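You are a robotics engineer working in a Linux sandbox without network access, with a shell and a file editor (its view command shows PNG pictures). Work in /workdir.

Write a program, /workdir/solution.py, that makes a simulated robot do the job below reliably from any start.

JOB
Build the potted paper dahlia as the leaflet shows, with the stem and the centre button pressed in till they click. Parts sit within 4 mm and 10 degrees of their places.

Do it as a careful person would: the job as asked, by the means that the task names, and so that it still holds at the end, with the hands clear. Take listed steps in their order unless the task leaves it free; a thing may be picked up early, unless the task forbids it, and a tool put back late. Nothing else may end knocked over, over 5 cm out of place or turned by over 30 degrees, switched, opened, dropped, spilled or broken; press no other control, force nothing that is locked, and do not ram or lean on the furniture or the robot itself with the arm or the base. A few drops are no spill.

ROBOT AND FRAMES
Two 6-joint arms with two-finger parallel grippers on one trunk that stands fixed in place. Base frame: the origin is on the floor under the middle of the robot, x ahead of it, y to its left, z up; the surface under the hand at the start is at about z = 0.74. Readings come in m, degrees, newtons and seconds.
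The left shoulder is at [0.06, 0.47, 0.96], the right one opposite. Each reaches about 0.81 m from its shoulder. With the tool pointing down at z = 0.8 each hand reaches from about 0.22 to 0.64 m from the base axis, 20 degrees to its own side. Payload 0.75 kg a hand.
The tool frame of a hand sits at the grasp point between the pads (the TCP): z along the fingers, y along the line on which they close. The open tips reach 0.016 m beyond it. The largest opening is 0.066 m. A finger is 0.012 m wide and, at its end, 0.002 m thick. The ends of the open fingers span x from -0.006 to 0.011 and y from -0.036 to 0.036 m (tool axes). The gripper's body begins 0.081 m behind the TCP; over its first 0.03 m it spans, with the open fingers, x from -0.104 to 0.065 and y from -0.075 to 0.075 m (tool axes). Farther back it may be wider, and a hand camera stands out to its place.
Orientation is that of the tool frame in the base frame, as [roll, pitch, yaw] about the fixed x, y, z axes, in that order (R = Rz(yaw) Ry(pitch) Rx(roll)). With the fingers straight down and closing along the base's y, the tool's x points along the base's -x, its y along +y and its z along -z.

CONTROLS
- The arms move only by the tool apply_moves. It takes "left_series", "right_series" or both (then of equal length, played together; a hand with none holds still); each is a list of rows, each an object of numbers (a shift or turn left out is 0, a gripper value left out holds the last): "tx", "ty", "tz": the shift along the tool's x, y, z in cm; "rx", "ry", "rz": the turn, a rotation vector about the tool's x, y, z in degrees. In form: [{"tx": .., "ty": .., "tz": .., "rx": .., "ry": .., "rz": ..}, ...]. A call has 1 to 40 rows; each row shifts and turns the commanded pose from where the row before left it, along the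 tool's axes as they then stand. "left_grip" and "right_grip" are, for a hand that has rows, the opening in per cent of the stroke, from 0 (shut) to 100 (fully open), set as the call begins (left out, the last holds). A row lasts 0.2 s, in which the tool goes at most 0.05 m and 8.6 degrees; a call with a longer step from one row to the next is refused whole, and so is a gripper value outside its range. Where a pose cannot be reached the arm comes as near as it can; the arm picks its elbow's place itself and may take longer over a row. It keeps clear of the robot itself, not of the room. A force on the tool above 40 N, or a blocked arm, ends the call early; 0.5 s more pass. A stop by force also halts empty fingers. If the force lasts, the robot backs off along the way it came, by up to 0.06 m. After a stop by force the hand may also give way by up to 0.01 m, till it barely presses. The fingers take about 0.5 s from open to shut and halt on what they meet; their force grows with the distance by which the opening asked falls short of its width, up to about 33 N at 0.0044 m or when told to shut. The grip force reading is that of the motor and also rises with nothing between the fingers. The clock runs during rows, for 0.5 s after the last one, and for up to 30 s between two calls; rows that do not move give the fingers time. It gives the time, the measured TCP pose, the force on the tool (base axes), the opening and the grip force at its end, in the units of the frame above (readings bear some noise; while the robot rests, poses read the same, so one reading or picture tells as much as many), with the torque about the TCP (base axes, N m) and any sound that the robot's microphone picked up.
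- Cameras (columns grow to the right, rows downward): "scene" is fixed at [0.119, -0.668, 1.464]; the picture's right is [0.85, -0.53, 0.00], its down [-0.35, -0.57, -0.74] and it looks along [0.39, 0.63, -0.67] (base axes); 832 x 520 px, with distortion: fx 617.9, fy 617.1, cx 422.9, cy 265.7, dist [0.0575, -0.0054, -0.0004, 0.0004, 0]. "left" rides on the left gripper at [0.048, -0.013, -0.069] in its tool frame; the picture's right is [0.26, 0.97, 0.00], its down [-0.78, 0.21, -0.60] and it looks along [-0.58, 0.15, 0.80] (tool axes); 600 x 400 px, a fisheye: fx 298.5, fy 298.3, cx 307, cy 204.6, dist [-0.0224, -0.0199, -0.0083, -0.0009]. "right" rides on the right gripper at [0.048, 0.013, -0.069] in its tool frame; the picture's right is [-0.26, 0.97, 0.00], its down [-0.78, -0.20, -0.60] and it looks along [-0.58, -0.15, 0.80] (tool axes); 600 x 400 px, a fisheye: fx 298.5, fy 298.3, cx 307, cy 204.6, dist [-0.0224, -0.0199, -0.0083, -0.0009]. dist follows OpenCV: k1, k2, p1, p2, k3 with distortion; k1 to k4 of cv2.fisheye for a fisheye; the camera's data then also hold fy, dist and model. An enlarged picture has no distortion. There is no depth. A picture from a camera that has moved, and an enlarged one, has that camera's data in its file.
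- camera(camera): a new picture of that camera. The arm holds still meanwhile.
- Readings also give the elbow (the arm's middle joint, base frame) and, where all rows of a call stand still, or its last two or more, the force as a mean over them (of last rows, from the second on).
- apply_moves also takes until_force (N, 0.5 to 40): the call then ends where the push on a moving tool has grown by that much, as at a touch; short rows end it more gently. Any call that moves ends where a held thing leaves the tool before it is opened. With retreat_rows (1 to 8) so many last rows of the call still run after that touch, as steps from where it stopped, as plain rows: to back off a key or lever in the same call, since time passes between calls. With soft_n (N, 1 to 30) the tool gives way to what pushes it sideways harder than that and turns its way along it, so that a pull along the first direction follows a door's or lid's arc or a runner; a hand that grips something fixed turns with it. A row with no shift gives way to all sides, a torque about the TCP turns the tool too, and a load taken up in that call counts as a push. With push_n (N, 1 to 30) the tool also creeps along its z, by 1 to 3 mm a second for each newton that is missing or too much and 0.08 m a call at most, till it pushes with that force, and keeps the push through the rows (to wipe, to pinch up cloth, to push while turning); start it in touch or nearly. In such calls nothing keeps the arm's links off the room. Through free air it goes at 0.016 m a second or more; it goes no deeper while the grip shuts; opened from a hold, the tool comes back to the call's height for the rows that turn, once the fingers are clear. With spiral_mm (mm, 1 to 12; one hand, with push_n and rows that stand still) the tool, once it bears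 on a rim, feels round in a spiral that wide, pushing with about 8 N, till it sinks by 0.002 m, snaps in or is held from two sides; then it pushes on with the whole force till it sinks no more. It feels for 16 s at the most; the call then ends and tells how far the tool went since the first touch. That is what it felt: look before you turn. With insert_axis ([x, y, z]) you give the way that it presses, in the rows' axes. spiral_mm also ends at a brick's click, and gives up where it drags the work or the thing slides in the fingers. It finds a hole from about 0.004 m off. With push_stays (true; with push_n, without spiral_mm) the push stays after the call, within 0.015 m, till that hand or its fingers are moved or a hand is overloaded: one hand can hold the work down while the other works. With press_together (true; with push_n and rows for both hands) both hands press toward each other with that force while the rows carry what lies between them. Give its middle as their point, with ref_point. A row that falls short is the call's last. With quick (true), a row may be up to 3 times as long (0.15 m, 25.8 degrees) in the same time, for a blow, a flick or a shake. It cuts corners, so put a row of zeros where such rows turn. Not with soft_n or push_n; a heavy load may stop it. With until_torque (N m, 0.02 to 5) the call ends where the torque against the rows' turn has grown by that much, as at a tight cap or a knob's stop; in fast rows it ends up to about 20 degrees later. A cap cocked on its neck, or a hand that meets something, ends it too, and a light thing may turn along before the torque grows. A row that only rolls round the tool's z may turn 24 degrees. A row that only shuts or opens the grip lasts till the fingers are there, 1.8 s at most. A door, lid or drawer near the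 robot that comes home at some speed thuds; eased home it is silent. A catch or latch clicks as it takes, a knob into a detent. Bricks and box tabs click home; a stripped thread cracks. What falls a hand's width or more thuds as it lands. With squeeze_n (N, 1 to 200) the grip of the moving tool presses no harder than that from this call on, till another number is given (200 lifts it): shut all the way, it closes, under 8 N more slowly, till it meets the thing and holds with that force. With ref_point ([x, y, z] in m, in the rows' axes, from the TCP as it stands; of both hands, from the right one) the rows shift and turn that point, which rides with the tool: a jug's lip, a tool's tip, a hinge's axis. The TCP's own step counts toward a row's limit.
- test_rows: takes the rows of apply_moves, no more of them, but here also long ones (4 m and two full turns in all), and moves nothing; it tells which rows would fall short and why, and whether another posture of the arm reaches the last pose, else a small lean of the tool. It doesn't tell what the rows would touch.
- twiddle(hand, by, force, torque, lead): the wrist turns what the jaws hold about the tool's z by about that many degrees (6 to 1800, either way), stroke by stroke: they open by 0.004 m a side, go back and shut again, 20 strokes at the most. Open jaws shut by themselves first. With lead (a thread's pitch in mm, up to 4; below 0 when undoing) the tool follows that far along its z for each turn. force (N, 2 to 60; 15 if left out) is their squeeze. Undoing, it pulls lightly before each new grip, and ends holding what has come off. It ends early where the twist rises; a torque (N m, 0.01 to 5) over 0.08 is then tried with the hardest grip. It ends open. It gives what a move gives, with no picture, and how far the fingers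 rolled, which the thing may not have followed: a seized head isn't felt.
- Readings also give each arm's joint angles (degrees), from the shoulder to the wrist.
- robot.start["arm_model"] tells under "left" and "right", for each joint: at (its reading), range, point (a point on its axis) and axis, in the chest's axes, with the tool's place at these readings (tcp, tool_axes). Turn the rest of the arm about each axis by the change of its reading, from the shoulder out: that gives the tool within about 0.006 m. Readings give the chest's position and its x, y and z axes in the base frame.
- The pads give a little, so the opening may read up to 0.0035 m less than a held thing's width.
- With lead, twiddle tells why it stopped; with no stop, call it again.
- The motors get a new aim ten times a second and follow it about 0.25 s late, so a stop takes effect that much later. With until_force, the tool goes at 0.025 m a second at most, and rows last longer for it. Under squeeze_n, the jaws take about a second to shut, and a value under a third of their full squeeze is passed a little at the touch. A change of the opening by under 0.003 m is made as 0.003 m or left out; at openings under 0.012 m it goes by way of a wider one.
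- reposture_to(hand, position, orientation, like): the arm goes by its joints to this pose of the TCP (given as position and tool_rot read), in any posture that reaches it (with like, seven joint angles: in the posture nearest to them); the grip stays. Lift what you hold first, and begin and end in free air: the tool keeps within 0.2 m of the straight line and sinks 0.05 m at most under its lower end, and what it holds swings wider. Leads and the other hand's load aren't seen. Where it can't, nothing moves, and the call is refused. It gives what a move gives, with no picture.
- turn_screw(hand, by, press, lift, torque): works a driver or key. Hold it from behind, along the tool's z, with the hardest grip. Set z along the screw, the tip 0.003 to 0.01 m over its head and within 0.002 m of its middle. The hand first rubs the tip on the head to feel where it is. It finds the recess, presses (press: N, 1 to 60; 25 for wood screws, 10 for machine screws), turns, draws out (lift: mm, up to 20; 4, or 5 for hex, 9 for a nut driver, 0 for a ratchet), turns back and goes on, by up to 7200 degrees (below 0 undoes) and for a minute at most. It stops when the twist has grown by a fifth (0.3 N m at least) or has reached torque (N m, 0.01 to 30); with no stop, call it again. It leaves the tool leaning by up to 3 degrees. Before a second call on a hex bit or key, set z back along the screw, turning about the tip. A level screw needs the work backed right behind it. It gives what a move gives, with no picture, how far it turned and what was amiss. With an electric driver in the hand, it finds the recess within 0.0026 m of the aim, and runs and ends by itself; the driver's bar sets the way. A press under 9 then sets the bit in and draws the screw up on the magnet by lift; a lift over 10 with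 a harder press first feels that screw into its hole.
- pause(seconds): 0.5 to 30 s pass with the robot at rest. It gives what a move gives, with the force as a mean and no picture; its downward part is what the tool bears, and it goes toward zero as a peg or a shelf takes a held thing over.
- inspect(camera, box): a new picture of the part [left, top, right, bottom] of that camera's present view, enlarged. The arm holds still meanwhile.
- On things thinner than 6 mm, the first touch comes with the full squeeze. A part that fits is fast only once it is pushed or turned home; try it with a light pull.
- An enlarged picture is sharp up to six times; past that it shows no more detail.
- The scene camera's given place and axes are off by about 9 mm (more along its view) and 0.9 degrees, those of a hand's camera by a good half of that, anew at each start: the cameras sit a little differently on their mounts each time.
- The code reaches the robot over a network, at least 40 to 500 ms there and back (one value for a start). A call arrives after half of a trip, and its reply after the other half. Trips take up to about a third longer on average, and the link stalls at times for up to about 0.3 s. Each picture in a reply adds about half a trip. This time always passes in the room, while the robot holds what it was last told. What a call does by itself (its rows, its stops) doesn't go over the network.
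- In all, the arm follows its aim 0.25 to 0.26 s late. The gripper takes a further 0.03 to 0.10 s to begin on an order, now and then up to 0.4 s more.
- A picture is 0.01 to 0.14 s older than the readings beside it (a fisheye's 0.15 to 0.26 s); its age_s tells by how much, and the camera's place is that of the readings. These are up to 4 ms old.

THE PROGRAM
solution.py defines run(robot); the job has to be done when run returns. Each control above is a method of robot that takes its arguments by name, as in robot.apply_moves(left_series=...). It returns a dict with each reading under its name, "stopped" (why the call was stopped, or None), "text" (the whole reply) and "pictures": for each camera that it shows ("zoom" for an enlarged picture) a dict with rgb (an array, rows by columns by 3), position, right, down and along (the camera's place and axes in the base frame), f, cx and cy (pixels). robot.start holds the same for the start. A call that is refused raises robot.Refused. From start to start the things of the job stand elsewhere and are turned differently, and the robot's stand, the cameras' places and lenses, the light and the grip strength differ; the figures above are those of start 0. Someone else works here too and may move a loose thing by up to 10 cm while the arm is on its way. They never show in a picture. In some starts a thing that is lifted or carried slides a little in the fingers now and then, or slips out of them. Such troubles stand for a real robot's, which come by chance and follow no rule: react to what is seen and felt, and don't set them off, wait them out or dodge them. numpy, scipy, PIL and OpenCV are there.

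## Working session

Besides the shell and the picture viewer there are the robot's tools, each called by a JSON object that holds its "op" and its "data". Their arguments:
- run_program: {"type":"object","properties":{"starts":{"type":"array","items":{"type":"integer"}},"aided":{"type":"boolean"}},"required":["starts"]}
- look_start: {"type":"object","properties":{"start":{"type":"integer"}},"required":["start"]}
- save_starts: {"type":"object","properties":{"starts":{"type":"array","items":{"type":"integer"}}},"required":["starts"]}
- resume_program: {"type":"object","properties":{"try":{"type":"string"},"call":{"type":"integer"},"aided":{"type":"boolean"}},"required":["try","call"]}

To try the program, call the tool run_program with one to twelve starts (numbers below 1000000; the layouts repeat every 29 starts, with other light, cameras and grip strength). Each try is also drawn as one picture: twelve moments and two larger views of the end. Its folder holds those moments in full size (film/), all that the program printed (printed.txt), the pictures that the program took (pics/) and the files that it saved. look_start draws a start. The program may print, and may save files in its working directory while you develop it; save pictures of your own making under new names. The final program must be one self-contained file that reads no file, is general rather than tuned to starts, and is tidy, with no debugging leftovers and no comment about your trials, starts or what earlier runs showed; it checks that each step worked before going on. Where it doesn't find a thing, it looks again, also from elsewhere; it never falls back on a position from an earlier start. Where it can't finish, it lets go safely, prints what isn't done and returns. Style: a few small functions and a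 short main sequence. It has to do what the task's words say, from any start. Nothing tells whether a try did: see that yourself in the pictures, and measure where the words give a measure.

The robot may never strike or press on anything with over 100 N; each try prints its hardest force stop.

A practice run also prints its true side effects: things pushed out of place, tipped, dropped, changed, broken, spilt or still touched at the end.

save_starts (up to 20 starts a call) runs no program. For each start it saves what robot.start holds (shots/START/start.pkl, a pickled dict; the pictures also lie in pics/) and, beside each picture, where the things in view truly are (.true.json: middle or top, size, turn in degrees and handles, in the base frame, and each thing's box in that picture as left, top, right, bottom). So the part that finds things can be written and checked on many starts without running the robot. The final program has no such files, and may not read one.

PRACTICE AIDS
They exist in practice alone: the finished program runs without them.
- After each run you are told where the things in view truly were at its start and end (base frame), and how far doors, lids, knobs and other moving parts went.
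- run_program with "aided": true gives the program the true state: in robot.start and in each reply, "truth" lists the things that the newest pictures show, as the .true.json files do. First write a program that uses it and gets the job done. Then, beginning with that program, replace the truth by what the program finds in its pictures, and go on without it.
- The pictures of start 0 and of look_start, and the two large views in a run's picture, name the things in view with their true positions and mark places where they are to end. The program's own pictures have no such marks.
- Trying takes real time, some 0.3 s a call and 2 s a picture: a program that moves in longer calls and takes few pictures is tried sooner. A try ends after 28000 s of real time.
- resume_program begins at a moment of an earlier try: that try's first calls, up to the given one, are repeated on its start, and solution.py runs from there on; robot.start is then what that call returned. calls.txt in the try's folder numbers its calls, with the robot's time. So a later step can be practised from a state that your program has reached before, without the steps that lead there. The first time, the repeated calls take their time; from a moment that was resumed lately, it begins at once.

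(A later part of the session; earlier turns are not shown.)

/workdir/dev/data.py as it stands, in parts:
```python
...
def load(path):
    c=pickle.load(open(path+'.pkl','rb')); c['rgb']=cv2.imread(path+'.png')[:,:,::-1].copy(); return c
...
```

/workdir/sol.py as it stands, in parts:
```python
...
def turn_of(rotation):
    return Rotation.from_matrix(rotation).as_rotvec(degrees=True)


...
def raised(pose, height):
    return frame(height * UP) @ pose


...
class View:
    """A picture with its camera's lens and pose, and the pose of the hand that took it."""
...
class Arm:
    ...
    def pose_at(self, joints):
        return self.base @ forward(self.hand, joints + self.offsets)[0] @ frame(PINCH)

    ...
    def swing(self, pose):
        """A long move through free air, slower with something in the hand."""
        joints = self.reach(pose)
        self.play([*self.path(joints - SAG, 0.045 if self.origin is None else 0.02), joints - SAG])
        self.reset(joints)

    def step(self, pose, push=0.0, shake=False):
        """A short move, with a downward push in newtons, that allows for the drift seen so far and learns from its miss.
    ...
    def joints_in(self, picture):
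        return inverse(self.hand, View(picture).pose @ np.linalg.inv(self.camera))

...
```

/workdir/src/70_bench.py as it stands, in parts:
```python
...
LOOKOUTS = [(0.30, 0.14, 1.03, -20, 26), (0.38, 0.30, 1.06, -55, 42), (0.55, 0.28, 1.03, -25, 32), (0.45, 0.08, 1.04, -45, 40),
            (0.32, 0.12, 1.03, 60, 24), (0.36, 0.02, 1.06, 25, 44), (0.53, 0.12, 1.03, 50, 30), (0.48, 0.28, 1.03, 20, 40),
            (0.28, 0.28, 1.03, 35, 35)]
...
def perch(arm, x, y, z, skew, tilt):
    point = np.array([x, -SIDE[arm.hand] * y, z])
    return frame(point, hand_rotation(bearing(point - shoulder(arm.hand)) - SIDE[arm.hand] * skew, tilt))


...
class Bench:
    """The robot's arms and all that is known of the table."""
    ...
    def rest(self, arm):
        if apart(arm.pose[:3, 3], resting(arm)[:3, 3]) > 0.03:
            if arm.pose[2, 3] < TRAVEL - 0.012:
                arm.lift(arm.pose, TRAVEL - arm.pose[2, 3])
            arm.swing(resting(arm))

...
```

```bash
cd /workdir && cat src/30_find.py src/35_fine.py src/37_fallen.py; cat dev/dbg.py dev/e19.py dev/build.sh dev/st.sh
```

```text
# ---------------------------------------------------------------- finding things on the table

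Sighting = namedtuple("Sighting", "name position turn view whole")
Thing = namedtuple("Thing", "name position turn votes lean", defaults=(0, LEVEL))
PLAN_STEP = 0.001


def colour_masks(tone):
    """Where each colour of the kit is, from tones relative to the table's."""
    red, yellow, light = tone[..., 0], tone[..., 1], tone[..., 2]
    warm, rich = red - 0.8 * yellow, red + yellow
    return {
        "wood": (abs(warm) < 0.1) & (rich > -0.22) & (rich < 0.6) & (light > -1.0),
        "green": (red < -0.15) & (yellow > -0.1) & (warm < -0.2) & (light > -2.8),
        "yellow": (red > -0.15) & (yellow > 0.45) & (light > -1.1),
        "pink": (red > 0.15) & (yellow < -0.17) & (warm > 0.33),
        "coral": (warm > 0.15) & (yellow > -0.25) & (light > -1.0),
        "brown": (warm > 0.08) & (rich > 0.04) & (light < -0.2),
        "grey": (warm > 0.02) & (warm < 0.3) & (rich < 0.08) & (light < -0.35) & (light > -1.6),
        "white": (rich < -0.2) & (light > -0.25),
    }


def outlines(mask, seam):
    """The outer outlines of a mask's blobs, after closing its seams."""
    mask = cv2.morphologyEx(mask.astype(np.uint8), cv2.MORPH_CLOSE, cv2.getStructuringElement(cv2.MORPH_ELLIPSE, (seam, seam)))
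    return [c for c in cv2.findContours(mask, cv2.RETR_LIST, cv2.CHAIN_APPROX_NONE)[0] if cv2.contourArea(c, True) < -80]


def surroundings(outline, mask):
    """The share of a band round an outline that lies in the mask."""
    left, top, width, height = cv2.boundingRect(outline)
    if min(left, top) < 8 or max(left + width, top + height) > len(mask) - 8:
        return 0.0
    band = np.zeros((height + 16, width + 16), np.uint8)
    for thickness, value in ((13, 1), (7, 0), (-1, 0)):
        cv2.drawContours(band, [outline], 0, value, thickness, offset=(8 - left, 8 - top))
    return mask[top - 8:top + height + 8, left - 8:left + width + 8][band > 0].mean()


def coloured_things(view, grid, masks):
    """Parts that stand out by their colour, told apart by their size."""
    for colour in masks.keys() & {part.colour for part in PARTS.values()}:
        for outline in outlines(masks[colour], 7 if colour == "green" else 3):
            moments = cv2.moments(outline)
            spot = grid[0, 0] + np.array([moments["m10"], moments["m01"], 0]) / moments["m00"] * PLAN_STEP
            width, length = np.sort(cv2.minAreaRect(outline)[1]) * PLAN_STEP
            slant = apart(spot, view.eye) / (view.eye[2] - spot[2])
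            fits = []
            for name, part in PARTS.items():
                scale = (view.eye[2] - TABLE - part.rim) / (view.eye[2] - spot[2])
                stretch = 1.5 * part.rim * slant if part.length < 0.06 else 0.0
                misfit = max(abs(length * scale - part.length - stretch) / (0.1 * part.length + 0.005),
                             abs(width * scale - part.width) / (0.1 * part.width + 0.005))
                if part.colour == colour and misfit < 1 and moments["m00"] * PLAN_STEP ** 2 > 0.45 * length * width:
                    fits.append((misfit, name, view.eye + (spot - view.eye) * scale))
            if fits and slant < 1.3:
                _, name, position = min(fits)
                clear = surroundings(outline, ~masks["white"] if name == "pot" else masks["wood"])
                axis = 0.5 * bearing((moments["mu20"] - moments["mu02"], 2 * moments["mu11"]))
                if clear > 0.7:
                    yield Sighting(name, position, axis, view, clear > 0.93)


def pale_rings(view, grid, tone, masks):
    """The peach and cream rings are nearly the table's colour, so they are found by their bright hubs."""
    radius = apart(plan_grid(np.zeros(3), 0.046, PLAN_STEP), 0)
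    bore, hub, foot = (((radius >= low) & (radius < high)).astype(np.float32) for low, high in ((0, 0.003), (0.005, 0.0075), (0.009, 0.012)))
    light, half = np.ascontiguousarray(tone[..., 2]), len(radius) // 2
    bore, hub, foot = (cv2.filter2D(light, -1, band[half - 12:half + 13, half - 12:half + 13] / band.sum()) for band in (bore, hub, foot))
    score = np.minimum(0.5 * (hub - bore), hub - foot + 0.02)
    peaks = (score > 0.05) & (score == cv2.dilate(score, np.ones((21, 21)))) & (hub > -0.5)
    for row, column in np.argwhere(peaks[half:-half, half:-half]):
        window = np.s_[row:row + len(radius), column:column + len(radius)]
        petals, table = (radius > 0.012) & (radius < 0.019), (radius > 0.038) & (radius < 0.046) & masks["wood"][window]
        foreign = (masks["green"] | masks["yellow"])[window][radius < 0.019].any() or np.percentile(light[window][petals], 10) < -1.0
        if table.sum() > 1500 and not foreign:
            red, yellow, _ = np.median(tone[window][petals], axis=0) - np.median(tone[window][table], axis=0)
            warm, rich = red - 0.8 * yellow, red + yellow
            name = "peach ring" if 0.045 < warm < 0.19 and rich > -0.05 else "cream ring" if abs(warm) < 0.04 and rich < -0.03 else None
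            if name:
                yield Sighting(name, grid[row + half, column + half], 0.0, view, False)


def sightings(view):
    """The parts that a picture shows on the table."""
    grid = plan_grid(np.r_[view.eye[:2], TABLE + 0.01], min(0.45, 1.5 * (view.eye[2] - TABLE)), PLAN_STEP)
    tone = view.tone_at(grid)
    masks = colour_masks(tone)
    return [*coloured_things(view, grid, masks), *pale_rings(view, grid, tone, masks)]


def gather(seen):
    """The things that sightings agree on, best seen first; their positions are the middles of their tops."""
    seen, things = sorted(seen, key=lambda s: not s.whole), []
    while seen:
        groups = [[s for s in seen if s.name == seed.name and apart(s.position, seed.position) < 0.011] for seed in seen]
        group = max(groups, key=lambda g: sum(1 + s.whole for s in g))
        best = [s for s in group if s.whole == group[0].whole]
        part, top = PARTS[group[0].name], np.r_[np.median([s.position[:2] for s in best], axis=0), TABLE + PARTS[group[0].name].height]
        turns = np.array([petal_turn(s.view, np.r_[s.position[:2], top[2]], part) if part.tips > 2 else s.turn for s in best])
        mean_turn = np.degrees(np.angle(np.exp(1j * np.radians(part.tips * turns)).sum())) / max(part.tips, 1)
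        things.append(Thing(group[0].name, top, mean_turn, sum(1 + s.whole for s in group)))
        seen = [s for s in seen if apart(s.position, top) > 0.5 * part.width + 0.006]
    return things


def votes_for(colour, views, grid):
    """How many of the views show that colour at each point of the grid."""
    return sum(colour_masks(view.tone_at(grid, 0.3))[colour].astype(np.float32) for view in views)


def table_outline(views):
    """The outline of the table's free top."""
    grid = plan_grid(np.array([0.45, 0.05, TABLE]), 0.5, 0.004)
    seeing = sum(view.sample(grid).any(axis=-1).astype(int) for view in views)
    outline = max(outlines(votes_for("wood", views, grid) >= np.maximum(0.5 * seeing, 2), 3), key=cv2.contourArea)
    return grid[outline[..., 1], outline[..., 0], :2].astype(np.float32)


def find_upright_stem(views, middle, reach, heights):
    """Points of the stem at these heights, where views from different places all show green; None if there is none."""
    grid = plan_grid(np.r_[middle[:2], 0], reach, 0.002)
    votes = np.array([votes_for("green", views, grid + height * UP) for height in heights])
    score = cv2.GaussianBlur(np.min([cv2.dilate(v, np.ones((3, 3))) for v in votes], axis=0), (0, 0), 1.5)
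    near = apart(grid, grid.reshape(-1, 3)[score.argmax()]) < 0.011
    weights = [np.maximum(v[near] - 0.6 * v[near].max(), 0) for v in votes]
    if score.max() < 1.7:
        return None
    return np.array([w @ grid[near] / w.sum() + height * UP for w, height in zip(weights, heights)])


def leaflet_columns(views):
    """The leaning leaflet as upright columns (x, y, radius, top), from the line where wood turns to white."""
    grid = plan_grid(np.array([0.65, 0.05, TABLE]), 0.42, 0.006)
    white, wood = votes_for("white", views, grid), votes_for("wood", views, grid)
    slope = np.stack(np.gradient((white - wood) / (white + wood + 1))[::-1], -1).reshape(-1, 2)
    points, edges = grid.reshape(-1, 3), []
    for angle in range(-48, 49, 3):
        rise = np.maximum(slope @ heading(angle)[:2], 0) ** 2
        lines = (points @ heading(angle) / 0.01 + 100).astype(int)
        on = lines == np.bincount(lines, rise).argmax()
        edges.append((rise[on].sum(), angle, rise[on] @ points[on] / (rise[on].sum() + 1e-9)))
    _, angle, middle = max(edges)
    return np.array([[*(middle + (back + 0.012) * heading(angle) + along * heading(angle + 90))[:2], 0.014, TABLE + 1.73 * (back + 0.012)]
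                     for back in np.arange(0, 0.15, 0.02) for along in np.arange(-0.24, 0.25, 0.02)])


# ---------------------------------------------------------------- close looks

def edge_field(view, grid, signed=False):
    """Edges as complex numbers, faint and strong ones nearly alike: the way that green darkens, or else the doubled angle across them."""
    logs = cv2.GaussianBlur(np.log(view.sample(grid) + 8.0), (0, 0), 1.5 if signed else 1.2)
    slope = cv2.Sobel(logs, -1, 1, 0, scale=1 / 8) + 1j * cv2.Sobel(logs, -1, 0, 1, scale=1 / 8)
    if signed:
        strength = abs(slope[..., 1]) + 1e-9
        return -slope[..., 1] / strength * np.minimum(np.log1p(strength / 0.01), 1.5)
    field = (slope ** 2).sum(axis=-1)
    strength = np.sqrt(abs(field)) + 1e-9
    return field / strength ** 2 * np.log1p(strength / 0.015)


def circle_scores(field, grid, radii, order=2):
    """How well concentric circles show in a field of edges round each inner point of its grid, and those points."""
    step = np.linalg.norm(grid[0, 1] - grid[0, 0])
    offsets = plan_grid(np.zeros(3), max(radii) + 4 * step, step)
    ring = sum(np.exp(-0.5 * ((apart(offsets, 0) - radius) / (1.3 * step)) ** 2) / radius for radius in radii)
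    kernel = ring / ring.sum() * np.exp(1j * order * np.arctan2(offsets[..., 1], offsets[..., 0]))
    score = sum(cv2.matchTemplate(part(field).astype(np.float32), part(kernel).astype(np.float32), cv2.TM_CCORR) for part in (np.real, np.imag))
    inner = slice(len(offsets) // 2, -(len(offsets) // 2))
    return score, grid[inner, inner]


def best_of(scores, points):
    return points.reshape(-1, 3)[scores.argmax()], scores.max()


def find_circles(view, middle, reach, radii, through=(), bright=False, lean=LEVEL):
    """The centre of concentric circles near a point, in its plane, and how well they show.
    With through, only what is seen through bore openings at these points counts; with bright, only a bright disc."""
    step = 0.0001 if reach + max(radii) < 0.026 else 0.0002
    grid = plan_grid(middle, reach + max(radii) + 5 * step, step, lean)
    field = edge_field(view, grid, bright)
    for opening in through:
        field *= apart(view.eye + (grid - view.eye) * (opening - view.eye)[2] / (middle - view.eye)[2], opening) < BORE - 0.0004
    return best_of(*circle_scores(field, grid, radii, 1 if bright else 2))


def hub_circles(part):
    return (part.hub,) if part is PARTS["button"] else (BORE, BORE_MOUTH, part.hub)


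def find_hub(view, part, guess, reach, depth, lean=LEVEL):
    """The middle of a hub's top, whose distance is told by its apparent size, and how well it shows."""
    rises = np.arange(-depth, depth + 1e-6, 0.001)
    fits = [find_circles(view, guess + (view.eye - guess) * rise / (view.eye - guess)[2], reach, hub_circles(part), lean=lean) for rise in rises]
    scores = np.array([score for _, score in fits])
    weights = np.maximum(scores - 0.93 * scores.max(), 1e-9)
    return weights @ np.array([middle for middle, _ in fits]) / weights.sum(), scores.max()


def petal_turn(view, top, part, facing=0.0, spread=180.0):
    """The bearing of a petal's tip, from the slant of the petals' flanks within a spread of bearings."""
    bearings = facing + np.arange(-spread, spread, 1.0)
    radii = np.linspace(0.37, 0.53, 20)[:, None, None] * (part.length + 0.003)
    points = top + (part.rim - part.height) * UP + radii * heading(bearings)
    warm = view.tone_at(points) @ (1, -0.8, 0)
    own = np.median(warm[0])
    near = cv2.dilate(cv2.erode((abs(warm - own) < 0.07 + 0.1 * abs(own)).astype(np.uint8), np.ones((3, 3))), np.ones((5, 7)))
    slant = (edge_field(view, points).imag * near)[2:].sum(axis=0)
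    return np.degrees(np.angle(-1j * slant @ np.exp(1j * np.radians(part.tips * bearings)))) / part.tips


def leaf_turn(view, top, part, guess):
    """The bearing of a pair of leaves near a guess, at which their flanks have green inside and none outside."""
    shares, bearings = np.linspace(0.3, 0.49, 20), guess + np.arange(-90, 270, 0.5)
    points = top + (part.rim - part.height) * UP + shares[:, None, None] * part.length * heading(bearings)
    green = cv2.GaussianBlur(colour_masks(view.tone_at(points))["green"].astype(np.float32), (15, 1), 3)
    flanks = np.round(240 * (0.512 - shares)).astype(int)
    score = sum(np.roll(rise, flank) - np.roll(rise, -flank) for rise, flank in zip(np.gradient(green, axis=1), flanks))
    return bearings[120 + (score[120:240] + score[480:600]).argmax()]


def sepal_turn(view, top, part):
    """The bearing of a sepal, from the bright midribs, since the calyx's outline is lost against the leaves."""
    bearings = np.arange(360.0)
    light = view.tone_at(top - 0.008 * UP + np.linspace(0.0115, 0.021, 20)[:, None, None] * heading(bearings))[..., 2]
    ribs = np.clip(light - np.maximum(np.roll(light, 3, axis=1), np.roll(light, -3, axis=1)), 0, 0.06).sum(axis=0)
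    return bearings[(np.exp(-0.5 * (wrap(bearings[:, None] - bearings, 360 / part.tips) / 2) ** 2) @ ribs).argmax()]


def turned_by(view, top, part, guess):
    """How far a part below the hand is turned from a guess."""
    if part.tips == 2:
        return wrap(leaf_turn(view, top, part, guess) - guess, 180)
    top = find_circles(view, top, 0.003, (part.hub,))[0]
    found = sepal_turn(view, top, part) if part.colour == "green" else petal_turn(view, top, part, bearing(view.hand[:3, 2]), 60)
    return wrap(found - guess, 360 / part.tips)


def trace_stem(view, low, high, reach):
    """The ends of a stretch of the stem, sought beside a line, with its apparent width and how well it shows."""
    step, along = 0.0001, np.linspace(0, 1, 60)[:, None]
    across = unit(np.cross(high - low, low - view.eye))
    offsets = np.arange(-reach - 0.006, reach + 0.006, step)
    tone = tones(cv2.GaussianBlur(view.sample((low + along * (high - low))[:, None] + offsets[:, None] * across), (0, 0), 1.0))
    columns, leans = np.arange(len(offsets)), np.arange(-80, 81)
    sheared = np.clip(columns + np.round(leans[:, None, None] * (along - 0.5)).astype(int), 0, len(offsets) - 1)
    green, slope = (image[np.arange(len(along))[:, None], sheared].mean(axis=1)
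                    for image in (np.clip(-tone[..., 0] / 0.15, 0, 1), np.clip(np.gradient(tone[..., 2], axis=1), -0.25, 0.25)))
    band = cv2.blur(green, (71, 1)) - cv2.blur(green, (121, 1))
    lean, column = np.unravel_index(band.argmax(), band.shape)
    edges = []
    for side in (-1, 1):
        near = (abs(columns - column - side * STEM_RADIUS / step) < 9) * (abs(leans - leans[lean]) < 12)[:, None]
        row, edge = np.unravel_index((side * slope * near).argmax(), near.shape)
        edges.append(offsets[edge] + np.array([-0.5, 0.5]) * leans[row] * step)
    return np.array([low, high]) + np.mean(edges, axis=0)[:, None] * across, np.mean(edges[1] - edges[0]), band.max() / 0.41


# ---------------------------------------------------------------- parts that have fallen

LEANS = np.array([(x, y, 0) for x, y in product(range(-40, 41, 8), repeat=2) if np.hypot(x, y) < 45])


def looking_down(views, point):
    return [view for view in views if apart(point, view.eye) < 1.1 * (view.eye - point)[2] and view.sample(point[None, None]).any()]


def round_things(views, middle, reach, heights):
    """Points at which the views agree on something round like a hub, best first."""
    peaks, found = [], []
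    for height in heights:
        grid = plan_grid(np.r_[middle[:2], height], reach, PLAN_STEP)
        sees = [(apart(grid, view.eye) < 0.9 * (view.eye[2] - height)) & view.sample(grid).any(axis=-1) for view in views]
        field = sum(mask * edge_field(view, grid) for view, mask in zip(views, sees) if mask.any()) / np.maximum(sum(sees), 3)
        scores, points = circle_scores(field + 0j, grid, np.arange(0.004, 0.0101, 0.001))
        best = (scores > 0.85) & (scores == cv2.dilate(scores, np.ones((15, 15))))
        peaks.extend(zip(scores[best], points[best]))
    for _, point in sorted(peaks, key=lambda peak: -peak[0]):
        if all(np.linalg.norm((point - other) * (1, 1, 0.4)) > 0.012 for other in found):
            found.append(point)
    return found


def tone_misfit(views, top, name):
    """How unlike that part's hub the colour round a point is."""
    ring = top + (PARTS[name].hub + BORE_MOUTH) / 2 * heading(np.arange(0, 360, 15.0))[None]
    tones_seen = [view.tone_at(ring, 0.3)[0] for view in looking_down(views, top)]
    return np.linalg.norm((np.median(np.vstack(tones_seen), axis=0) - TONES[name]) * (1, 1, 0.25)) if tones_seen else np.inf


def agreed_circles(views, middle, radii, lean):
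    grid = plan_grid(middle, max(radii) + 0.005, 0.0004, lean)
    return best_of(*circle_scores(sum(edge_field(view, grid) for view in views) / len(views), grid, radii))


def leaning(views, name, guess):
    """A part whose hub is near a point, with its lean; None if no such hub shows."""
    part, views = PARTS[name], looking_down(views, guess)
    radii = (part.hub,) if name == "button" else (BORE_MOUTH - 0.0003, part.hub)
    fits = [max((agreed_circles(views, guess + rise * UP, radii, turn(lean)) for rise in (-0.003, -0.001, 0.001, 0.003)), key=lambda fit: fit[1])
            for lean in LEANS]
    tops, scores = map(np.array, zip(*fits))
    weights = np.maximum(scores - 0.95 * scores.max(), 1e-9)
    top, lean = weights @ tops / weights.sum(), turn(weights @ LEANS / weights.sum())
    shows = [agreed_circles(views, top, (radius,), lean)[1] for radius in radii]
    dbg('leaning', name, top * 1000, turn_of(lean), scores.max(), *shows, len(views))
    if shows[0] < 1.0 or shows[-1] < 0.6:
        return None
    thing = Thing(name, top, turn_in(views, part, top, lean), 0, lean)
    return thing if askew(thing) else thing._replace(lean=LEVEL)


def turn_in(views, part, top, lean):
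    """The rough bearing of a tip."""
    if part.tips > 2:
        return petal_turn(min(views, key=lambda view: apart(view.eye, top)), top, part)
    bearings = np.arange(0, 360, 4.0)
    green = votes_for("green", views, top + np.array([0.2, 0.3, 0.4])[:, None, None] * part.length * heading(bearings) @ lean.T)
    return 0.5 * bearing(green.sum(axis=0) @ heading(2 * bearings))


def toppled(views, thing):
    """A sleeve as it lies on its side, with one of its ends for its top; None if it stands."""
    part, views = PARTS[thing.name], looking_down(views, thing.position)
    grid = plan_grid(np.r_[thing.position[:2], TABLE + part.hub], 0.02, 0.0005)
    votes = votes_for(part.colour, views, grid)
    blobs = cv2.connectedComponents((votes >= 0.65 * votes.max()).astype(np.uint8))[1]
    inside = grid[blobs == blobs[blobs > 0][apart(grid[blobs > 0], thing.position).argmin()]]
    spreads, axes = np.linalg.eigh(np.cov(inside[:, :2].T))
    dbg('side', inside.mean(axis=0) * 1000, np.sqrt(12 * spreads) * 1000, bearing(axes[:, 1]), len(views))
    if np.sqrt(12 * spreads[1]) < 0.85 * part.height:
        return None
    lean = turn(90 * heading(bearing(axes[:, 1]) + 90))
    return thing._replace(position=inside.mean(axis=0) + lean[:, 2] * part.height / 2, lean=lean)


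def lying(thing):
    return thing.lean[2, 2] < 0.5


def middle_of(thing):
    return thing.position - thing.lean[:, 2] * PARTS[thing.name].height / 2


def both_ends(thing):
    """A lying sleeve with either end for its top."""
    return [thing, thing._replace(position=2 * middle_of(thing) - thing.position, lean=thing.lean.T)]


def askew(thing):
    """Whether a part rests on something else or has fallen over."""
    return thing.lean[2, 2] < np.cos(np.radians(13)) or thing.position[2] > TABLE + PARTS[thing.name].height + 0.0045


import pickle, os, time
from PIL import Image
np.set_printoptions(precision=2, suppress=True, linewidth=200)
COUNT = [0]
def dbg(*o):
    with open('out.txt', 'a') as f: print('%.0f' % Arm.reply['time'], *[('%.4g' % x if isinstance(x, (float, np.floating)) else x) for x in o], file=f)
def dbg_step(arm, pose):
    with open('steps.txt', 'a') as f: print('%.1f' % arm.reply['time'], arm.hand[0], '%.1f' % (pose[2, 3] * 1000), arm.miss(pose) * 1000, turn_of(arm.pose[:3,:3] @ pose[:3,:3].T), arm.reading('ft_force'), arm.reading('finger_gap'), file=f)
def dbg_reply(arm):
    if arm.reply['stopped'] or arm.reply.get('heard'): dbg('REPLY', arm.reply['stopped'], arm.reply.get('heard'))
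def dbg_view(label, view, quiet=False, **extra):
    COUNT[0] += 1; name = '%03d_%s' % (COUNT[0], label); os.makedirs('v', exist_ok=True)
    Image.fromarray(view.rgb).save('v/' + name + '.png', compress_level=1)
    pickle.dump(({k: v for k, v in view.__dict__.items() if k != 'rgb'}, extra), open('v/' + name + '.pkl', 'wb'))
    if not quiet: dbg(name, *[x for k, v in extra.items() if k not in ('ends', 'top', 'foot', 'guess', 'hole', 'found') for x in (k, v)])
def dbg_views(label, views):
    for v in views: dbg_view(label, v, True)
def dbg_state(bench, label):
    d = {k: v for k, v in bench.__dict__.items() if k not in ('arms', 'views')}; d['loose'] = [tuple(t) for t in d['loose']]
    arms = [{k: v for k, v in a.__dict__.items() if k != 'robot'} for a in bench.arms]
    pickle.dump((d, arms, Arm.reply['time']), open('state_%s.pkl' % label, 'wb'))


TRUTH = [None]
NAME={'weighted clay pot':'pot','felt soil disc':'felt disc','stem sleeve':'sleeve','large leaf pair':'large leaves','small leaf pair':'small leaves','star calyx':'calyx','crimson petal ring':'crimson ring','dark pink petal ring':'dark pink ring','rose pink petal ring':'rose pink ring','coral petal ring':'coral ring','peach petal ring':'peach ring','cream petal ring':'cream ring','stamen ring':'stamen ring','flower stem':'stem'}
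class Proxy:
    def __init__(self, robot): self._r = robot
    def __getattr__(self, k):
        f = getattr(self._r, k)
        if k in ('start', 'Refused'): return f
        def g(*a, **kw):
            r = f(*a, **kw)
            if k in ('camera', 'inspect'): TRUTH[0] = r.get('truth')
            return r
        return g
def true_near(point):
    t = TRUTH[0]
    if not t or point is None: return ''
    t = t['things'] if isinstance(t, dict) else t
    t = [x for x in t if NAME.get(x['name']) not in ('pot', 'stem', None)]
    if not t: return ''
    x = min(t, key=lambda x: np.linalg.norm(np.array(x['centre']) + (0, 0, 0.004) - point))
    return 'TRUE %s %s yaw %s tilt %s' % (NAME[x['name']].split()[0], np.round(np.array(x['centre']) * 1000).astype(int), x.get('yaw'), x.get('tilt'))
_dbg_view = dbg_view
def dbg_view(label, view, quiet=False, **extra):
    if TRUTH[0] and not quiet:
        if label in ('hover', 'hold', 'petals', 'seated', 'in'): extra['T'] = true_near(extra.get('top'))
        os.makedirs('v', exist_ok=True); pickle.dump(TRUTH[0], open('v/%03d.truth' % (COUNT[0] + 1), 'wb'))
    _dbg_view(label, view, quiet, **extra)
_run = run
def run(robot): _run(Proxy(robot))
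MISHAPS = 7
#!/bin/bash
# usage: dev/build.sh [extra files...]  -> solution.py
cd /workdir; cat src/*.py "$@" > solution.py; python -m py_compile solution.py
#!/bin/bash
# usage: dev/st.sh RUN t0 t1 -> compact step log (time, z actual, miss x y z, force, gap)
python - "$@" <<'P'
import sys,re
for l in open(f'/workdir/runs/{sys.argv[1]}/steps.txt'):
    w=l.split()
    if float(sys.argv[2])<float(w[0])<float(sys.argv[3]):
        v=[float(x) for x in re.findall(r'-?\d+\.?\d*',l)]
        print('%.0f%s z%.1f m(%.1f %.1f %.1f) F(%.0f %.0f %.0f) g%.1f'%(v[0],w[1],v[1]+v[4],*v[2:5],*v[8:11],v[11]*1000),end=' | ')
print()
P
```

```bash
cd /workdir && ls runs | tail -30; grep -n -E "===|entry|MISHAP|_top|_hold|_in |release|shifted" runs/039_start95/out.txt | cut -c1-230 | head -90
```

```text
036_start62
036_start63
036_start64
036_start65
036_start70
036_start73
036_start75
036_start77
037_start41
037_start43
037_start44
037_start46
037_start73
037_start77
038_start41
038_start46
038_start73
038_start77
039_start100
039_start101
039_start102
039_start103
039_start105
039_start106
039_start87
039_start89
039_start95
039_start96
039_start97
039_start98
23:126 019_top shows 0.8374 off [0.9 1.1 0. ]
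29:196 entry True [-0.3  -0.08 -8.07]
31:242 023_top shows 1.394 off [-2.5 -0.5  0. ]
34:270 === relocate sleeve right 96.58 30 0.3521 [ 0.29 -0.07  0.76] 113.3 30
37:316 MISHAP the fingers missed the sleeve
59:419 === thread felt disc left -8.136 30 -21.03 30 0.275 0.0125
60:454 043_top shows 1.394 off [-0.4 -0.5  0. ]
63:492 045_hold shows 2.099 through 1.466 moved [-2.38  1.13 -0.46] at [ 4.96  0.3  -7.77] T TRUE felt [370 -26 781] yaw -117.0 tilt 1
65:511 046_hold shows 2.009 through 1.588 moved [-0.   -0.02 -0.12] at [ 4.9   0.32 -7.66] T TRUE felt [382  91 995] yaw -131.0 tilt 2
66:522 entry [ 1.4  -1.05  2.94]
67:526 047_in shows 1.267 T TRUE felt [380  92 974] yaw -132.0 tilt 14
68:537 release True 0 [-0.33  0.07 -0.09]
69:545 === thread sleeve left -111.9 30 -79.1 30 0.519 0.0125
70:559 048_top shows 1.326 off [-0.7  0.3  0. ]
73:598 050_hold shows 2.174 through 1.601 moved [ 0.59  1.15 -1.65] at [ 7.27  0.27 -9.43] T TRUE sleeve [267 130 789] yaw 77.0 tilt 1
75:616 051_hold shows 2.044 through 1.669 moved [0.03 0.19 0.98] at [  7.61   0.19 -10.36] T TRUE sleeve [ 381   90 1000] yaw 110.0 tilt 0
76:629 entry [-0.13  0.14 -1.  ]
77:633 052_in shows 1.495 T TRUE sleeve [381  90 969] yaw 110.0 tilt 0
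78:643 release True 0 [ 0.62 -0.17  0.74]
79:651 === thread large leaves left 15.94 30 -18.14 30 0.08886 0.05
80:662 053_top shows 1.306 off [ 1.2 -0.5  0. ]
83:702 055_hold shows 2.075 through 1.582 moved [-1.26 -1.64  0.56] at [ 4.65  0.12 -6.31] T TRUE large [620 278 781] yaw -96.0 tilt 0
86:722 057_hold shows 1.978 through 1.761 moved [-0.   -0.01 -0.08] at [ 4.61  0.13 -6.24] T TRUE large [382  90 996] yaw -135.0 tilt 1
88:739 entry [ 1.29 -1.42  3.  ]
89:742 059_in shows 0.9785 T TRUE large [382  91 975] yaw -134.0 tilt 16
90:752 060_hold shows 1.808 through 1.31 moved [ 0.65 -0.93 -2.37] at [ 4.29  0.79 -3.72] T TRUE large [382  91 996] yaw -134.0 tilt 16
92:752 shifted [12.91  4.08  3.43]
94:775 entry [ 1.34 -0.55  1.26]
95:789 062_hold shows 1.533 through 0.713 moved [ 2.43 -2.07 -4.37] at [3.59 1.63 1.58] T TRUE large [ 381   90 1000] yaw -137.0 tilt 19
97:796 entry [0.18 0.15 1.15]
98:800 064_in shows 0.3726 T TRUE large [380  92 984] yaw -137.0 tilt 18
99:810 065_hold shows 1.56 through 0.6988 moved [ 0.41 -0.55 -2.09] at [2.62 1.96 3.52] T TRUE large [ 379   94 1004] yaw -137.0 tilt 19
101:826 entry [ 1.05 -0.51  0.61]
102:830 067_in shows 0.2427 T TRUE large [380  94 985] yaw -137.0 tilt 19
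103:840 068_hold shows 1.554 through 0.6994 moved [-0.01  0.03  0.  ] at [2.61 1.94 3.5 ] T TRUE large [ 379   94 1006] yaw -137.0 tilt 19
105:851 entry [0.77 0.14 0.45]
106:855 070_in shows 0.2454 T TRUE large [379  94 984] yaw -137.0 tilt 18
107:865 071_hold shows 1.558 through 0.6998 moved [-0.03  0.02  0.1 ] at [2.65 1.93 3.41] T TRUE large [ 379   94 1006] yaw -137.0 tilt 19
109:878 entry [-0.72  0.69 -0.7 ]
110:881 073_in shows 0.2015 T TRUE large [380  93 984] yaw -137.0 tilt 19
111:885 MISHAP a part does not go on the stem
130:1014 === thread large leaves left -54.26 30 -79.01 30 0.0875 0.0125
131:1056 092_top shows 1.339 off [-1.2 -0.3  0. ]
134:1095 094_hold shows 2.16 through 1.689 moved [-1.41  1.61  0.11] at [ 4.3   0.15 -6.82] T TRUE large [617 277 782] yaw -94.0 tilt 1
137:1116 096_hold shows 2.007 through 1.683 moved [-0.01 -0.01 -0.1 ] at [ 4.25  0.16 -6.73] T TRUE large [381  90 994] yaw -120.0 tilt 1
139:1133 entry [-0.    0.11  0.95]
140:1136 098_in shows 1.468 T TRUE large [382  90 974] yaw -118.0 tilt 11
141:1146 release True 0.3422 [ 0.07  0.03 -0.44]
142:1154 === thread sleeve right 108.8 30 71.55 30 0.2569 0.4795
143:1171 099_top shows 1.347 off [ 2.7 -1.5  0. ]
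147:1213 102_hold shows 2.237 through 1.724 moved [ 1.09  0.2  -0.05] at [  7.69   0.12 -10.06] T TRUE sleeve [296 -30 787] yaw -158.0 tilt 1
149:1231 103_hold shows 1.913 through 1.696 moved [-0.1  -0.01 -0.16] at [ 7.58  0.02 -9.94] T TRUE sleeve [381  90 999] yaw 164.0 tilt 0
150:1248 entry [-0.26  0.16  0.04]
151:1253 104_in shows 1.494 T TRUE sleeve [380  91 968] yaw 165.0 tilt 0
152:1263 release True 0 [-0.   -0.24  0.89]
153:1271 === thread small leaves right -24.04 30 49.27 30 0.3875 0.4763
154:1284 105_top shows 1.389 off [-0.8  0.1  0. ]
158:1326 108_hold shows 2.216 through 1.648 moved [ 0.4  -0.1  -0.03] at [ 7.36  0.1  -5.96] T TRUE small [ 498 -165  783] yaw -101.0 tilt 2
161:1347 110_hold shows 1.812 through 1.626 moved [ 0.   -0.    0.01] at [ 7.36  0.1  -5.97] T TRUE small [380  90 993] yaw -24.0 tilt 1
163:1358 entry [-0.47  0.54  2.59]
164:1362 112_in shows 1.482 T TRUE small [379  91 970] yaw -24.0 tilt 1
165:1372 release True -0.6336 [-0.42 -0.75 -0.66]
166:1380 === thread sleeve left -120.7 30 -79.08 30 1.538 0.0125
167:1390 113_top shows 1.311 off [-2.1  1.2  0. ]
173:1454 117_top shows 1.272 off [0.  0.1 0. ]
178:1495 121_hold shows 2.276 through 1.672 moved [ 0.38  1.31 -0.61] at [  9.4    0.11 -12.64] T TRUE sleeve [472  79 791] yaw -79.0 tilt 2
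180:1512 122_hold shows 1.855 through 1.479 moved [-0.02 -0.11 -0.15] at [  9.42   0.16 -12.46] T TRUE sleeve [ 381   90 1000] yaw -37.0 tilt 1
181:1529 entry [ 0.23 -0.56  1.33]
182:1534 123_in shows 1.493 T TRUE sleeve [381  90 970] yaw -38.0 tilt 6
183:1544 release True 0 [ 0.78 -0.15  0.17]
184:1552 === thread calyx left -73.52 30 -76.17 30 0.275 0.025
185:1556 124_top shows 1.288 off [ 0.4 -0.2  0. ]
189:1598 127_hold shows 2.115 through 1.714 moved [-0.31  1.82 -0.2 ] at [ 4.01  0.22 -6.9 ] T TRUE calyx [522 273 785] yaw 99.0 tilt 1
192:1617 129_hold shows 1.863 through 1.435 moved [-0.03  0.04  0.54] at [ 4.24  0.23 -7.39] T TRUE calyx [381  92 997] yaw 101.0 tilt 1
194:1634 entry [ 1.91 -1.9   4.08]
195:1644 131_hold shows 1.92 through 1.448 moved [ 0.13 -0.08  0.23] at [ 4.45  0.13 -7.53] T TRUE calyx [381  93 995] yaw 100.0 tilt 5
197:1644 shifted [ 4.72  0.24 -0.1 ]
199:1666 entry [-0.36  0.02 -0.97]
200:1669 133_in shows 1.495 T TRUE calyx [381  92 973] yaw 100.0 tilt 1
201:1679 release True -0.1921 [ 0.37 -0.44 -0.27]
202:1687 === thread crimson ring left -91.82 30 -73.14 30 0.4625 0.0625
203:1691 134_top shows 1.318 off [ 0.  -0.1  0. ]
208:1733 138_hold shows 2.102 through 1.536 moved [ 1.13  1.98 -1.13] at [ 4.06  0.31 -5.32] T TRUE crimson [360 320 785] yaw -103.0 tilt 1
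211:1753 140_hold shows 2.174 through 1.284 moved [0.02 0.15 0.83] at [ 4.36  0.23 -6.11] T TRUE crimson [382  91 995] yaw -85.0 tilt 1
213:1770 entry [ 1.74 -2.65  4.31]
214:1780 142_hold shows 2.163 through 1.252 moved [ 0.07 -0.22 -0.32] at [ 4.4   0.23 -5.71] T TRUE crimson [382  90 994] yaw -86.0 tilt 5
216:1780 shifted [ 4.34  0.86 -0.86]
218:1807 entry [ 2.29 -2.68  4.3 ]
219:1816 144_hold shows 2.207 through 1.32 moved [-0.02 -0.07  0.17] at [ 4.55  0.27 -5.82] T TRUE crimson [381  89 994] yaw -86.0 tilt 3
221:1831 entry [ 0.29 -0.28  0.41]
```

```bash
cd /workdir && dev/st.sh 039_start95 702 742; echo; dev/st.sh 039_start95 1598 1666; python - <<'P'
import pickle,glob,numpy as np
np.set_printoptions(precision=1,suppress=True)
for n in (53,57,59,124,129,131,133):
    f=glob.glob(f'runs/039_start95/v/{n:03d}_*.pkl')[0]
    d,e=pickle.load(open(f,'rb'))
    t=pickle.load(open(f'runs/039_start95/v/{n:03d}.truth','rb'))
    t=t['things'] if isinstance(t,dict) else t
    st=[x for x in t if 'stem'==x['name'][-4:]]
    print(f[-14:], 'hand',d['hand'][:3,3]*1000, {k:(v*1000) for k,v in e.items() if k in('top','found','foot')}, [(x['centre'],x.get('tilt')) for x in st])
P
```

```text
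704l z780.7 m(-2.5 1.1 -3.9) F(1 -2 -1) g14.6 | 706l z817.0 m(-3.6 0.9 -7.6) F(-0 0 -3) g14.6 | 707l z878.0 m(-0.6 0.3 -6.6) F(1 -0 -3) g14.6 | 708l z941.1 m(-0.3 -1.6 -3.5) F(1 -0 -2) g14.6 | 710l z1035.2 m(0.8 -1.1 10.2) F(-4 2 -2) g14.6 | 717l z1008.3 m(-0.4 -0.6 -3.0) F(2 -1 1) g14.6 | 718l z1004.2 m(-0.5 -0.9 -0.6) F(1 -1 2) g14.6 | 719l z999.1 m(-0.9 0.2 -1.4) F(2 -2 2) g14.6 | 720l z998.6 m(-0.7 -0.6 1.0) F(1 -1 2) g14.6 | 720l z998.1 m(-0.4 -1.1 2.4) F(0 0 2) g14.6 | 721l z995.6 m(-0.7 -0.5 1.6) F(-0 -1 1) g14.6 | 722l z992.9 m(0.2 -0.1 1.2) F(-0 -0 2) g14.6 | 724l z990.0 m(0.9 0.0 -0.3) F(-0 0 2) g14.6 | 726l z988.2 m(1.2 -0.3 -0.2) F(-1 1 -0) g14.6 | 727l z984.2 m(0.6 0.4 -2.5) F(1 -1 1) g14.6 | 728l z983.8 m(0.6 0.4 -1.0) F(0 1 1) g14.6 | 730l z983.5 m(0.7 0.6 -1.3) F(0 -1 0) g14.6 | 731l z983.1 m(0.3 1.0 -1.7) F(-1 1 1) g14.6 | 732l z982.4 m(-0.4 1.9 -2.4) F(-0 3 -2) g14.6 | 734l z982.9 m(-0.0 1.2 -1.9) F(-1 1 1) g14.6 | 735l z983.0 m(0.7 -0.3 2.8) F(-1 -1 2) g14.6 | 736l z980.3 m(0.6 -0.4 1.9) F(0 0 2) g14.6 | 738l z979.2 m(0.9 -0.7 2.5) F(2 -2 4) g14.6 | 739l z977.8 m(1.3 -1.4 3.0) F(1 -2 4) g14.6 | 740l z974.8 m(0.5 0.2 -0.0) F(0 -1 1) g14.5 | 741l z973.9 m(0.5 0.3 1.1) F(0 -1 2) g14.6 | 742l z971.9 m(0.2 -0.1 0.8) F(0 -1 2) g14.6 | 

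1598l z781.1 m(-1.1 1.0 -2.0) F(0 -0 -2) g17.3 | 1600l z782.0 m(-0.4 0.6 -1.1) F(3 -0 -2) g17.3 | 1602l z818.0 m(-3.4 0.6 -5.1) F(0 -0 -4) g17.3 | 1603l z878.6 m(-1.3 0.1 -4.5) F(0 -0 -3) g17.3 | 1604l z939.5 m(-0.2 1.1 -3.6) F(0 -0 -3) g17.3 | 1606l z1022.5 m(1.5 0.6 -2.5) F(1 -1 -3) g17.3 | 1612l z1008.0 m(1.0 0.7 -3.9) F(2 -1 1) g17.3 | 1613l z1003.9 m(0.7 0.7 -1.2) F(1 -1 2) g17.3 | 1614l z1000.2 m(0.5 1.0 -0.4) F(0 0 2) g17.3 | 1614l z999.3 m(0.8 0.5 1.7) F(0 0 2) g17.3 | 1615l z996.4 m(0.8 -0.0 0.8) F(-0 0 2) g17.3 | 1616l z994.1 m(0.3 0.8 0.2) F(1 -1 3) g17.3 | 1617l z992.9 m(0.0 0.1 1.4) F(0 -1 1) g17.3 | 1620l z989.5 m(-0.5 -0.2 -0.5) F(-1 1 1) g17.3 | 1621l z988.2 m(-0.2 -0.7 0.2) F(0 -0 2) g17.3 | 1622l z986.5 m(-0.4 -1.5 0.2) F(0 0 2) g17.3 | 1623l z982.7 m(-0.5 -0.6 -1.3) F(0 1 -0) g17.3 | 1625l z982.0 m(-1.3 -0.1 -2.0) F(-0 0 1) g17.3 | 1626l z982.0 m(-1.5 -0.2 -2.0) F(0 -0 -0) g17.3 | 1627l z981.9 m(-0.9 0.2 -2.1) F(-0 0 0) g17.3 | 1629l z981.7 m(-0.6 1.0 -2.3) F(-2 2 -1) g17.3 | 1630l z981.0 m(0.2 -0.1 1.9) F(-1 1 2) g17.3 | 1631l z980.3 m(1.5 -0.9 2.9) F(-0 -0 2) g17.3 | 1633l z978.9 m(1.1 -1.1 3.2) F(-1 1 4) g17.3 | 1634l z978.1 m(1.9 -1.9 4.1) F(2 -1 6) g17.3 | 1635l z984.3 m(1.0 0.7 0.3) F(1 -1 -2) g17.3 | 1636l z990.2 m(0.2 1.1 0.2) F(1 0 -2) g17.3 | 1637l z1000.2 m(0.8 0.5 0.2) F(0 -1 -3) g17.3 | 1638l z1008.2 m(0.8 -0.1 0.2) F(-0 -1 -2) g17.3 | 1639l z1004.2 m(-1.5 -2.2 1.7) F(0 -1 1) g17.3 | 1640l z999.2 m(-0.5 -0.2 0.5) F(1 0 0) g17.3 | 1641l z997.0 m(0.0 0.3 0.8) F(0 -0 2) g17.3 | 1642l z994.3 m(0.1 0.5 -0.2) F(-0 1 3) g17.3 | 1643l z992.8 m(0.1 0.4 0.0) F(1 -1 3) g17.3 | 1644l z990.8 m(-0.1 0.8 -0.2) F(-0 0 2) g17.3 | 1646l z999.4 m(-0.3 -0.4 -0.6) F(0 -0 -2) g17.3 | 1647l z1024.3 m(0.8 -0.3 -0.7) F(0 -1 -2) g17.3 | 1650l z1008.6 m(0.4 -0.1 -1.1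) F(-1 1 0) g17.3 | 1652l z1002.5 m(0.4 -0.2 1.3) F(0 1 2) g17.3 | 1653l z996.6 m(0.2 0.5 1.2) F(0 -0 1) g17.3 | 1654l z992.0 m(-0.1 -0.5 0.4) F(-0 0 2) g17.3 | 1656l z989.2 m(0.0 -0.2 0.2) F(1 -0 1) g17.3 | 1657l z987.2 m(0.1 -0.3 -0.1) F(0 0 2) g17.3 | 1658l z984.6 m(-0.3 -0.0 -0.9) F(0 1 1) g17.3 | 1660l z983.7 m(0.2 -0.0 -0.1) F(1 -0 2) g17.3 | 1661l z981.0 m(-0.1 0.1 0.7) F(0 0 1) g17.3 | 1662l z977.3 m(-0.5 -0.0 -0.9) F(0 0 0) g17.3 | 1664l z976.2 m(0.4 -0.3 -0.3) F(-1 0 3) g17.3 | 1665l z975.8 m(-0.1 -0.1 1.0) F(0 0 2) g17.3 | 
/v/053_top.pkl hand [ 378.2   90.9 1028.9] {'found': array([377.6,  90.5, 976.5])} [([0.38, 0.092, 0.866], 0)]
v/057_hold.pkl hand [378.6  89.7 993.1] {'top': array([ 379.4,   89. , 1000.8]), 'foot': array([379.4,  88.9, 989.4])} [([0.38, 0.092, 0.866], 0)]
5/v/059_in.pkl hand [379.   89.5 970.6] {'top': array([379.3,  88.9, 976.5])} [([0.38, 0.091, 0.866], 0)]
/v/124_top.pkl hand [ 378.1   90.5 1026.5] {'found': array([376.8,  90.5, 976.5])} [([0.38, 0.091, 0.866], 0)]
v/129_hold.pkl hand [378.2  88.9 993. ] {'top': array([ 377.8,   88.8, 1001.5]), 'foot': array([378. ,  88.8, 990.1])} [([0.38, 0.091, 0.866], 0)]
v/131_hold.pkl hand [378.   89.6 990.2] {'top': array([377.7,  89.4, 999. ]), 'foot': array([377.3,  90.2, 987.6])} [([0.38, 0.091, 0.866], 0)]
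5/v/133_in.pkl hand [378.   88.5 968.8] {'top': array([377.1,  89.4, 976.5])} [([0.381, 0.091, 0.867], 0)]
```

```bash
cd /workdir && ls runs/039_start95 | head -40; ls runs/039_start95/pics | head -5; ls runs/039_start95/pics | wc -l; awk '$0 ~ /t=72[0-4]/ || $0 ~ / 72[0-4]\./' runs/039_start95/calls.txt | cut -c1-300 | head; head -5 runs/039_start95/calls.txt | cut -c1-300
```

```text
calls.txt
film
film.png
out.txt
pics
printed.txt
solution.py
state_1.pkl
state_10.pkl
state_11.pkl
state_12.pkl
state_13.pkl
state_14.pkl
state_15.pkl
state_2.pkl
state_3.pkl
state_4.pkl
state_5.pkl
state_6.pkl
state_7.pkl
state_8.pkl
state_9.pkl
state_planted.pkl
state_surveyed.pkl
steps.txt
v
000_left.json
000_left.png
000_right.json
000_right.png
000_scene.json
730
496 720.5 s apply_moves
497 721.4 s apply_moves
498 722.3 s apply_moves
499 722.5 s inspect
500 723.1 s inspect
501 724.5 s apply_moves
1 2.1 s reposture_to
2 4.3 s reposture_to
3 5.2 s reposture_to
4 6.1 s reposture_to
5 7.2 s apply_moves
```

```bash
cd /workdir && cat dev/t41.py; grep -E "^(71[7-9]|72[0-8])\." runs/039_start95/steps.txt; sed -n 79,89p runs/039_start95/out.txt | cut -c1-200; python - <<'P'
import pickle,numpy as np
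np.set_printoptions(precision=4,suppress=True)
d,arms,t=pickle.load(open('runs/039_start95/state_2.pkl','rb'))
for a in arms: print(a['hand'],a['offsets'],a['base'][:3,3],a['mount'][:3,3],a['camera'][:3,3],a['aim'])
P
```

```text
import sys,time; sys.path.insert(0,'/workdir/dev'); from data import *
import sol; from sol import *
np.set_printoptions(precision=0,suppress=True,linewidth=200)
def bench(path):
    d,arms,_=pickle.load(open(path,'rb')); b=Bench.__new__(Bench); b.__dict__.update(d); b.loose=[Thing(*t) for t in d['loose']]; b.arms=[]
    for a in arms:
        arm=Arm.__new__(Arm); arm.__dict__.update(a); b.arms.append(arm)
    return b
if __name__=='__main__':
    b=bench(sys.argv[1]); print(b.pot*1000,b.holder*1000,b.turn,[(t.name,t.position[:2]*1000) for t in b.loose])
    t,r=b.next_part(); print(t.name,t.position*1000,r)
    w=b.ways_to(t,TILTS,b.layers); print([(x.arm.hand,round(x.strain,1),round(x.azimuth),x.tilt) for x in w[:5]])
    print([(x.arm.hand,round(x.strain,1),round(x.azimuth),x.tilt) for x in stances(b.arms,b.release_point(len(b.built)),THREADING_TILTS,b.leaflet)[:3]])
    for arm in b.arms: print(arm.hand,[s[:2]*1000 for s in b.free_spots(t,arm)[:6]])
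717.7 l 1004.8 [-0.54 -0.9  -0.58] [-0.01  0.02 -0.37] [1.0, -1.0, 1.6] 0.0146
718.6 l 1000.5 [-0.94  0.25 -1.36] [ 0.15  0.16 -0.23] [1.6, -2.1, 1.6] 0.0146
719.5 l 997.6 [-0.74 -0.55  1.03] [-0.08  0.06 -0.45] [0.6, -1.2, 2.3] 0.0146
720.5 l 995.7 [-0.41 -1.11  2.39] [-0.25 -0.09 -0.41] [0.5, 0.1, 2.0] 0.0146
721.4 l 994.0 [-0.7  -0.48  1.6 ] [-0.13 -0.04 -0.37] [-0.1, -0.9, 1.3] 0.0146
722.3 l 991.7 [ 0.16 -0.08  1.23] [-0.08  0.06 -0.38] [-0.1, -0.1, 1.6] 0.0146
724.5 l 990.3 [ 0.95  0.02 -0.34] [-0.06 -0.08  0.06] [-0.2, 0.0, 1.6] 0.0146
725.8 l 988.5 [ 1.21 -0.27 -0.25] [ 0.07 -0.02 -0.2 ] [-0.9, 1.1, -0.1] 0.0146
727.1 l 986.8 [ 0.62  0.4  -2.55] [-0.02  0.01 -0.07] [1.0, -0.9, 1.2] 0.0146
728.4 l 984.8 [ 0.63  0.41 -0.98] [-0.02  0.01  0.03] [0.4, 0.7, 0.7] 0.0146
651 === thread large leaves left 15.94 30 -18.14 30 0.08886 0.05
662 053_top shows 1.306 off [ 1.2 -0.5  0. ]
686 054_hover name large leaves shows 2.23 off [ 1.37 -0.34  0.55] T TRUE large [622 278 746] yaw -102.0 tilt 0
698 gripped 0.015 [ 0.33 -1.11  0.76]
702 055_hold shows 2.075 through 1.582 moved [-1.26 -1.64  0.56] at [ 4.65  0.12 -6.31] T TRUE large [620 278 781] yaw -96.0 tilt 0
702 056_petals turn 78.07 off 5.5 T TRUE large [620 278 782] yaw -96.0 tilt 0
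710 turn 49.32 45 0.07205
722 057_hold shows 1.978 through 1.761 moved [-0.   -0.01 -0.08] at [ 4.61  0.13 -6.24] T TRUE large [382  90 996] yaw -135.0 tilt 1
722 058_petals turn 44.69 off 0 T TRUE large [382  90 996] yaw -135.0 tilt 1
739 entry [ 1.29 -1.42  3.  ]
742 059_in shows 0.9785 T TRUE large [382  91 975] yaw -134.0 tilt 16
left [ 0.4333 -0.1985  0.4868 -1.7901  0.7949  2.65  ] [ 0.0086 -0.0022 -0.0054] [-0.0007 -0.0018 -0.0057] [ 0.0467 -0.0133 -0.07  ] [ 42.1509   6.7979  86.7811  21.4083  59.0493 134.8611]
right [ 0.7034  0.0156 -0.0404 -3.1351  0.132   2.405 ] [-0.0021 -0.0044 -0.0025] [-0.0042  0.0013  0.0017] [ 0.0482  0.0121 -0.0693] [  25.1265  -44.6009  126.4924   -8.3658   80.116  -145.7711]
```

```bash
cd /workdir && cat > dev/e27.py <<'P'

def run(robot):
    np.set_printoptions(precision=2, suppress=True)
    bench = Bench(robot)
    for arm in bench.arms:
        print(arm.hand, 'start', arm.camera[:3, 3] * 1000)
        for lookout in LOOKOUTS[:5]:
            arm.swing(perch(arm, *lookout))
            arm.step(raised(perch(arm, *lookout), -0.01))
            for k in range(2):
                picture = robot.camera(camera=arm.hand)["pictures"][arm.hand] if k else robot.inspect(camera=arm.hand, box=[200, 100, 400, 300])["pictures"]["zoom"]
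                m = np.linalg.inv(arm.read_pose) @ View(picture).pose
                print('  ', (m - arm.camera)[:3, 3] * 1000, turn_of(m[:3, :3] @ arm.camera[:3, :3].T), (arm.pose_at(arm.joints_in(picture)) - arm.pose)[:3, 3] * 1000, end='')
            print()
        bench.rest(arm)
P
dev/build.sh dev/dbg.py dev/e27.py
```

```text
(no output)
```

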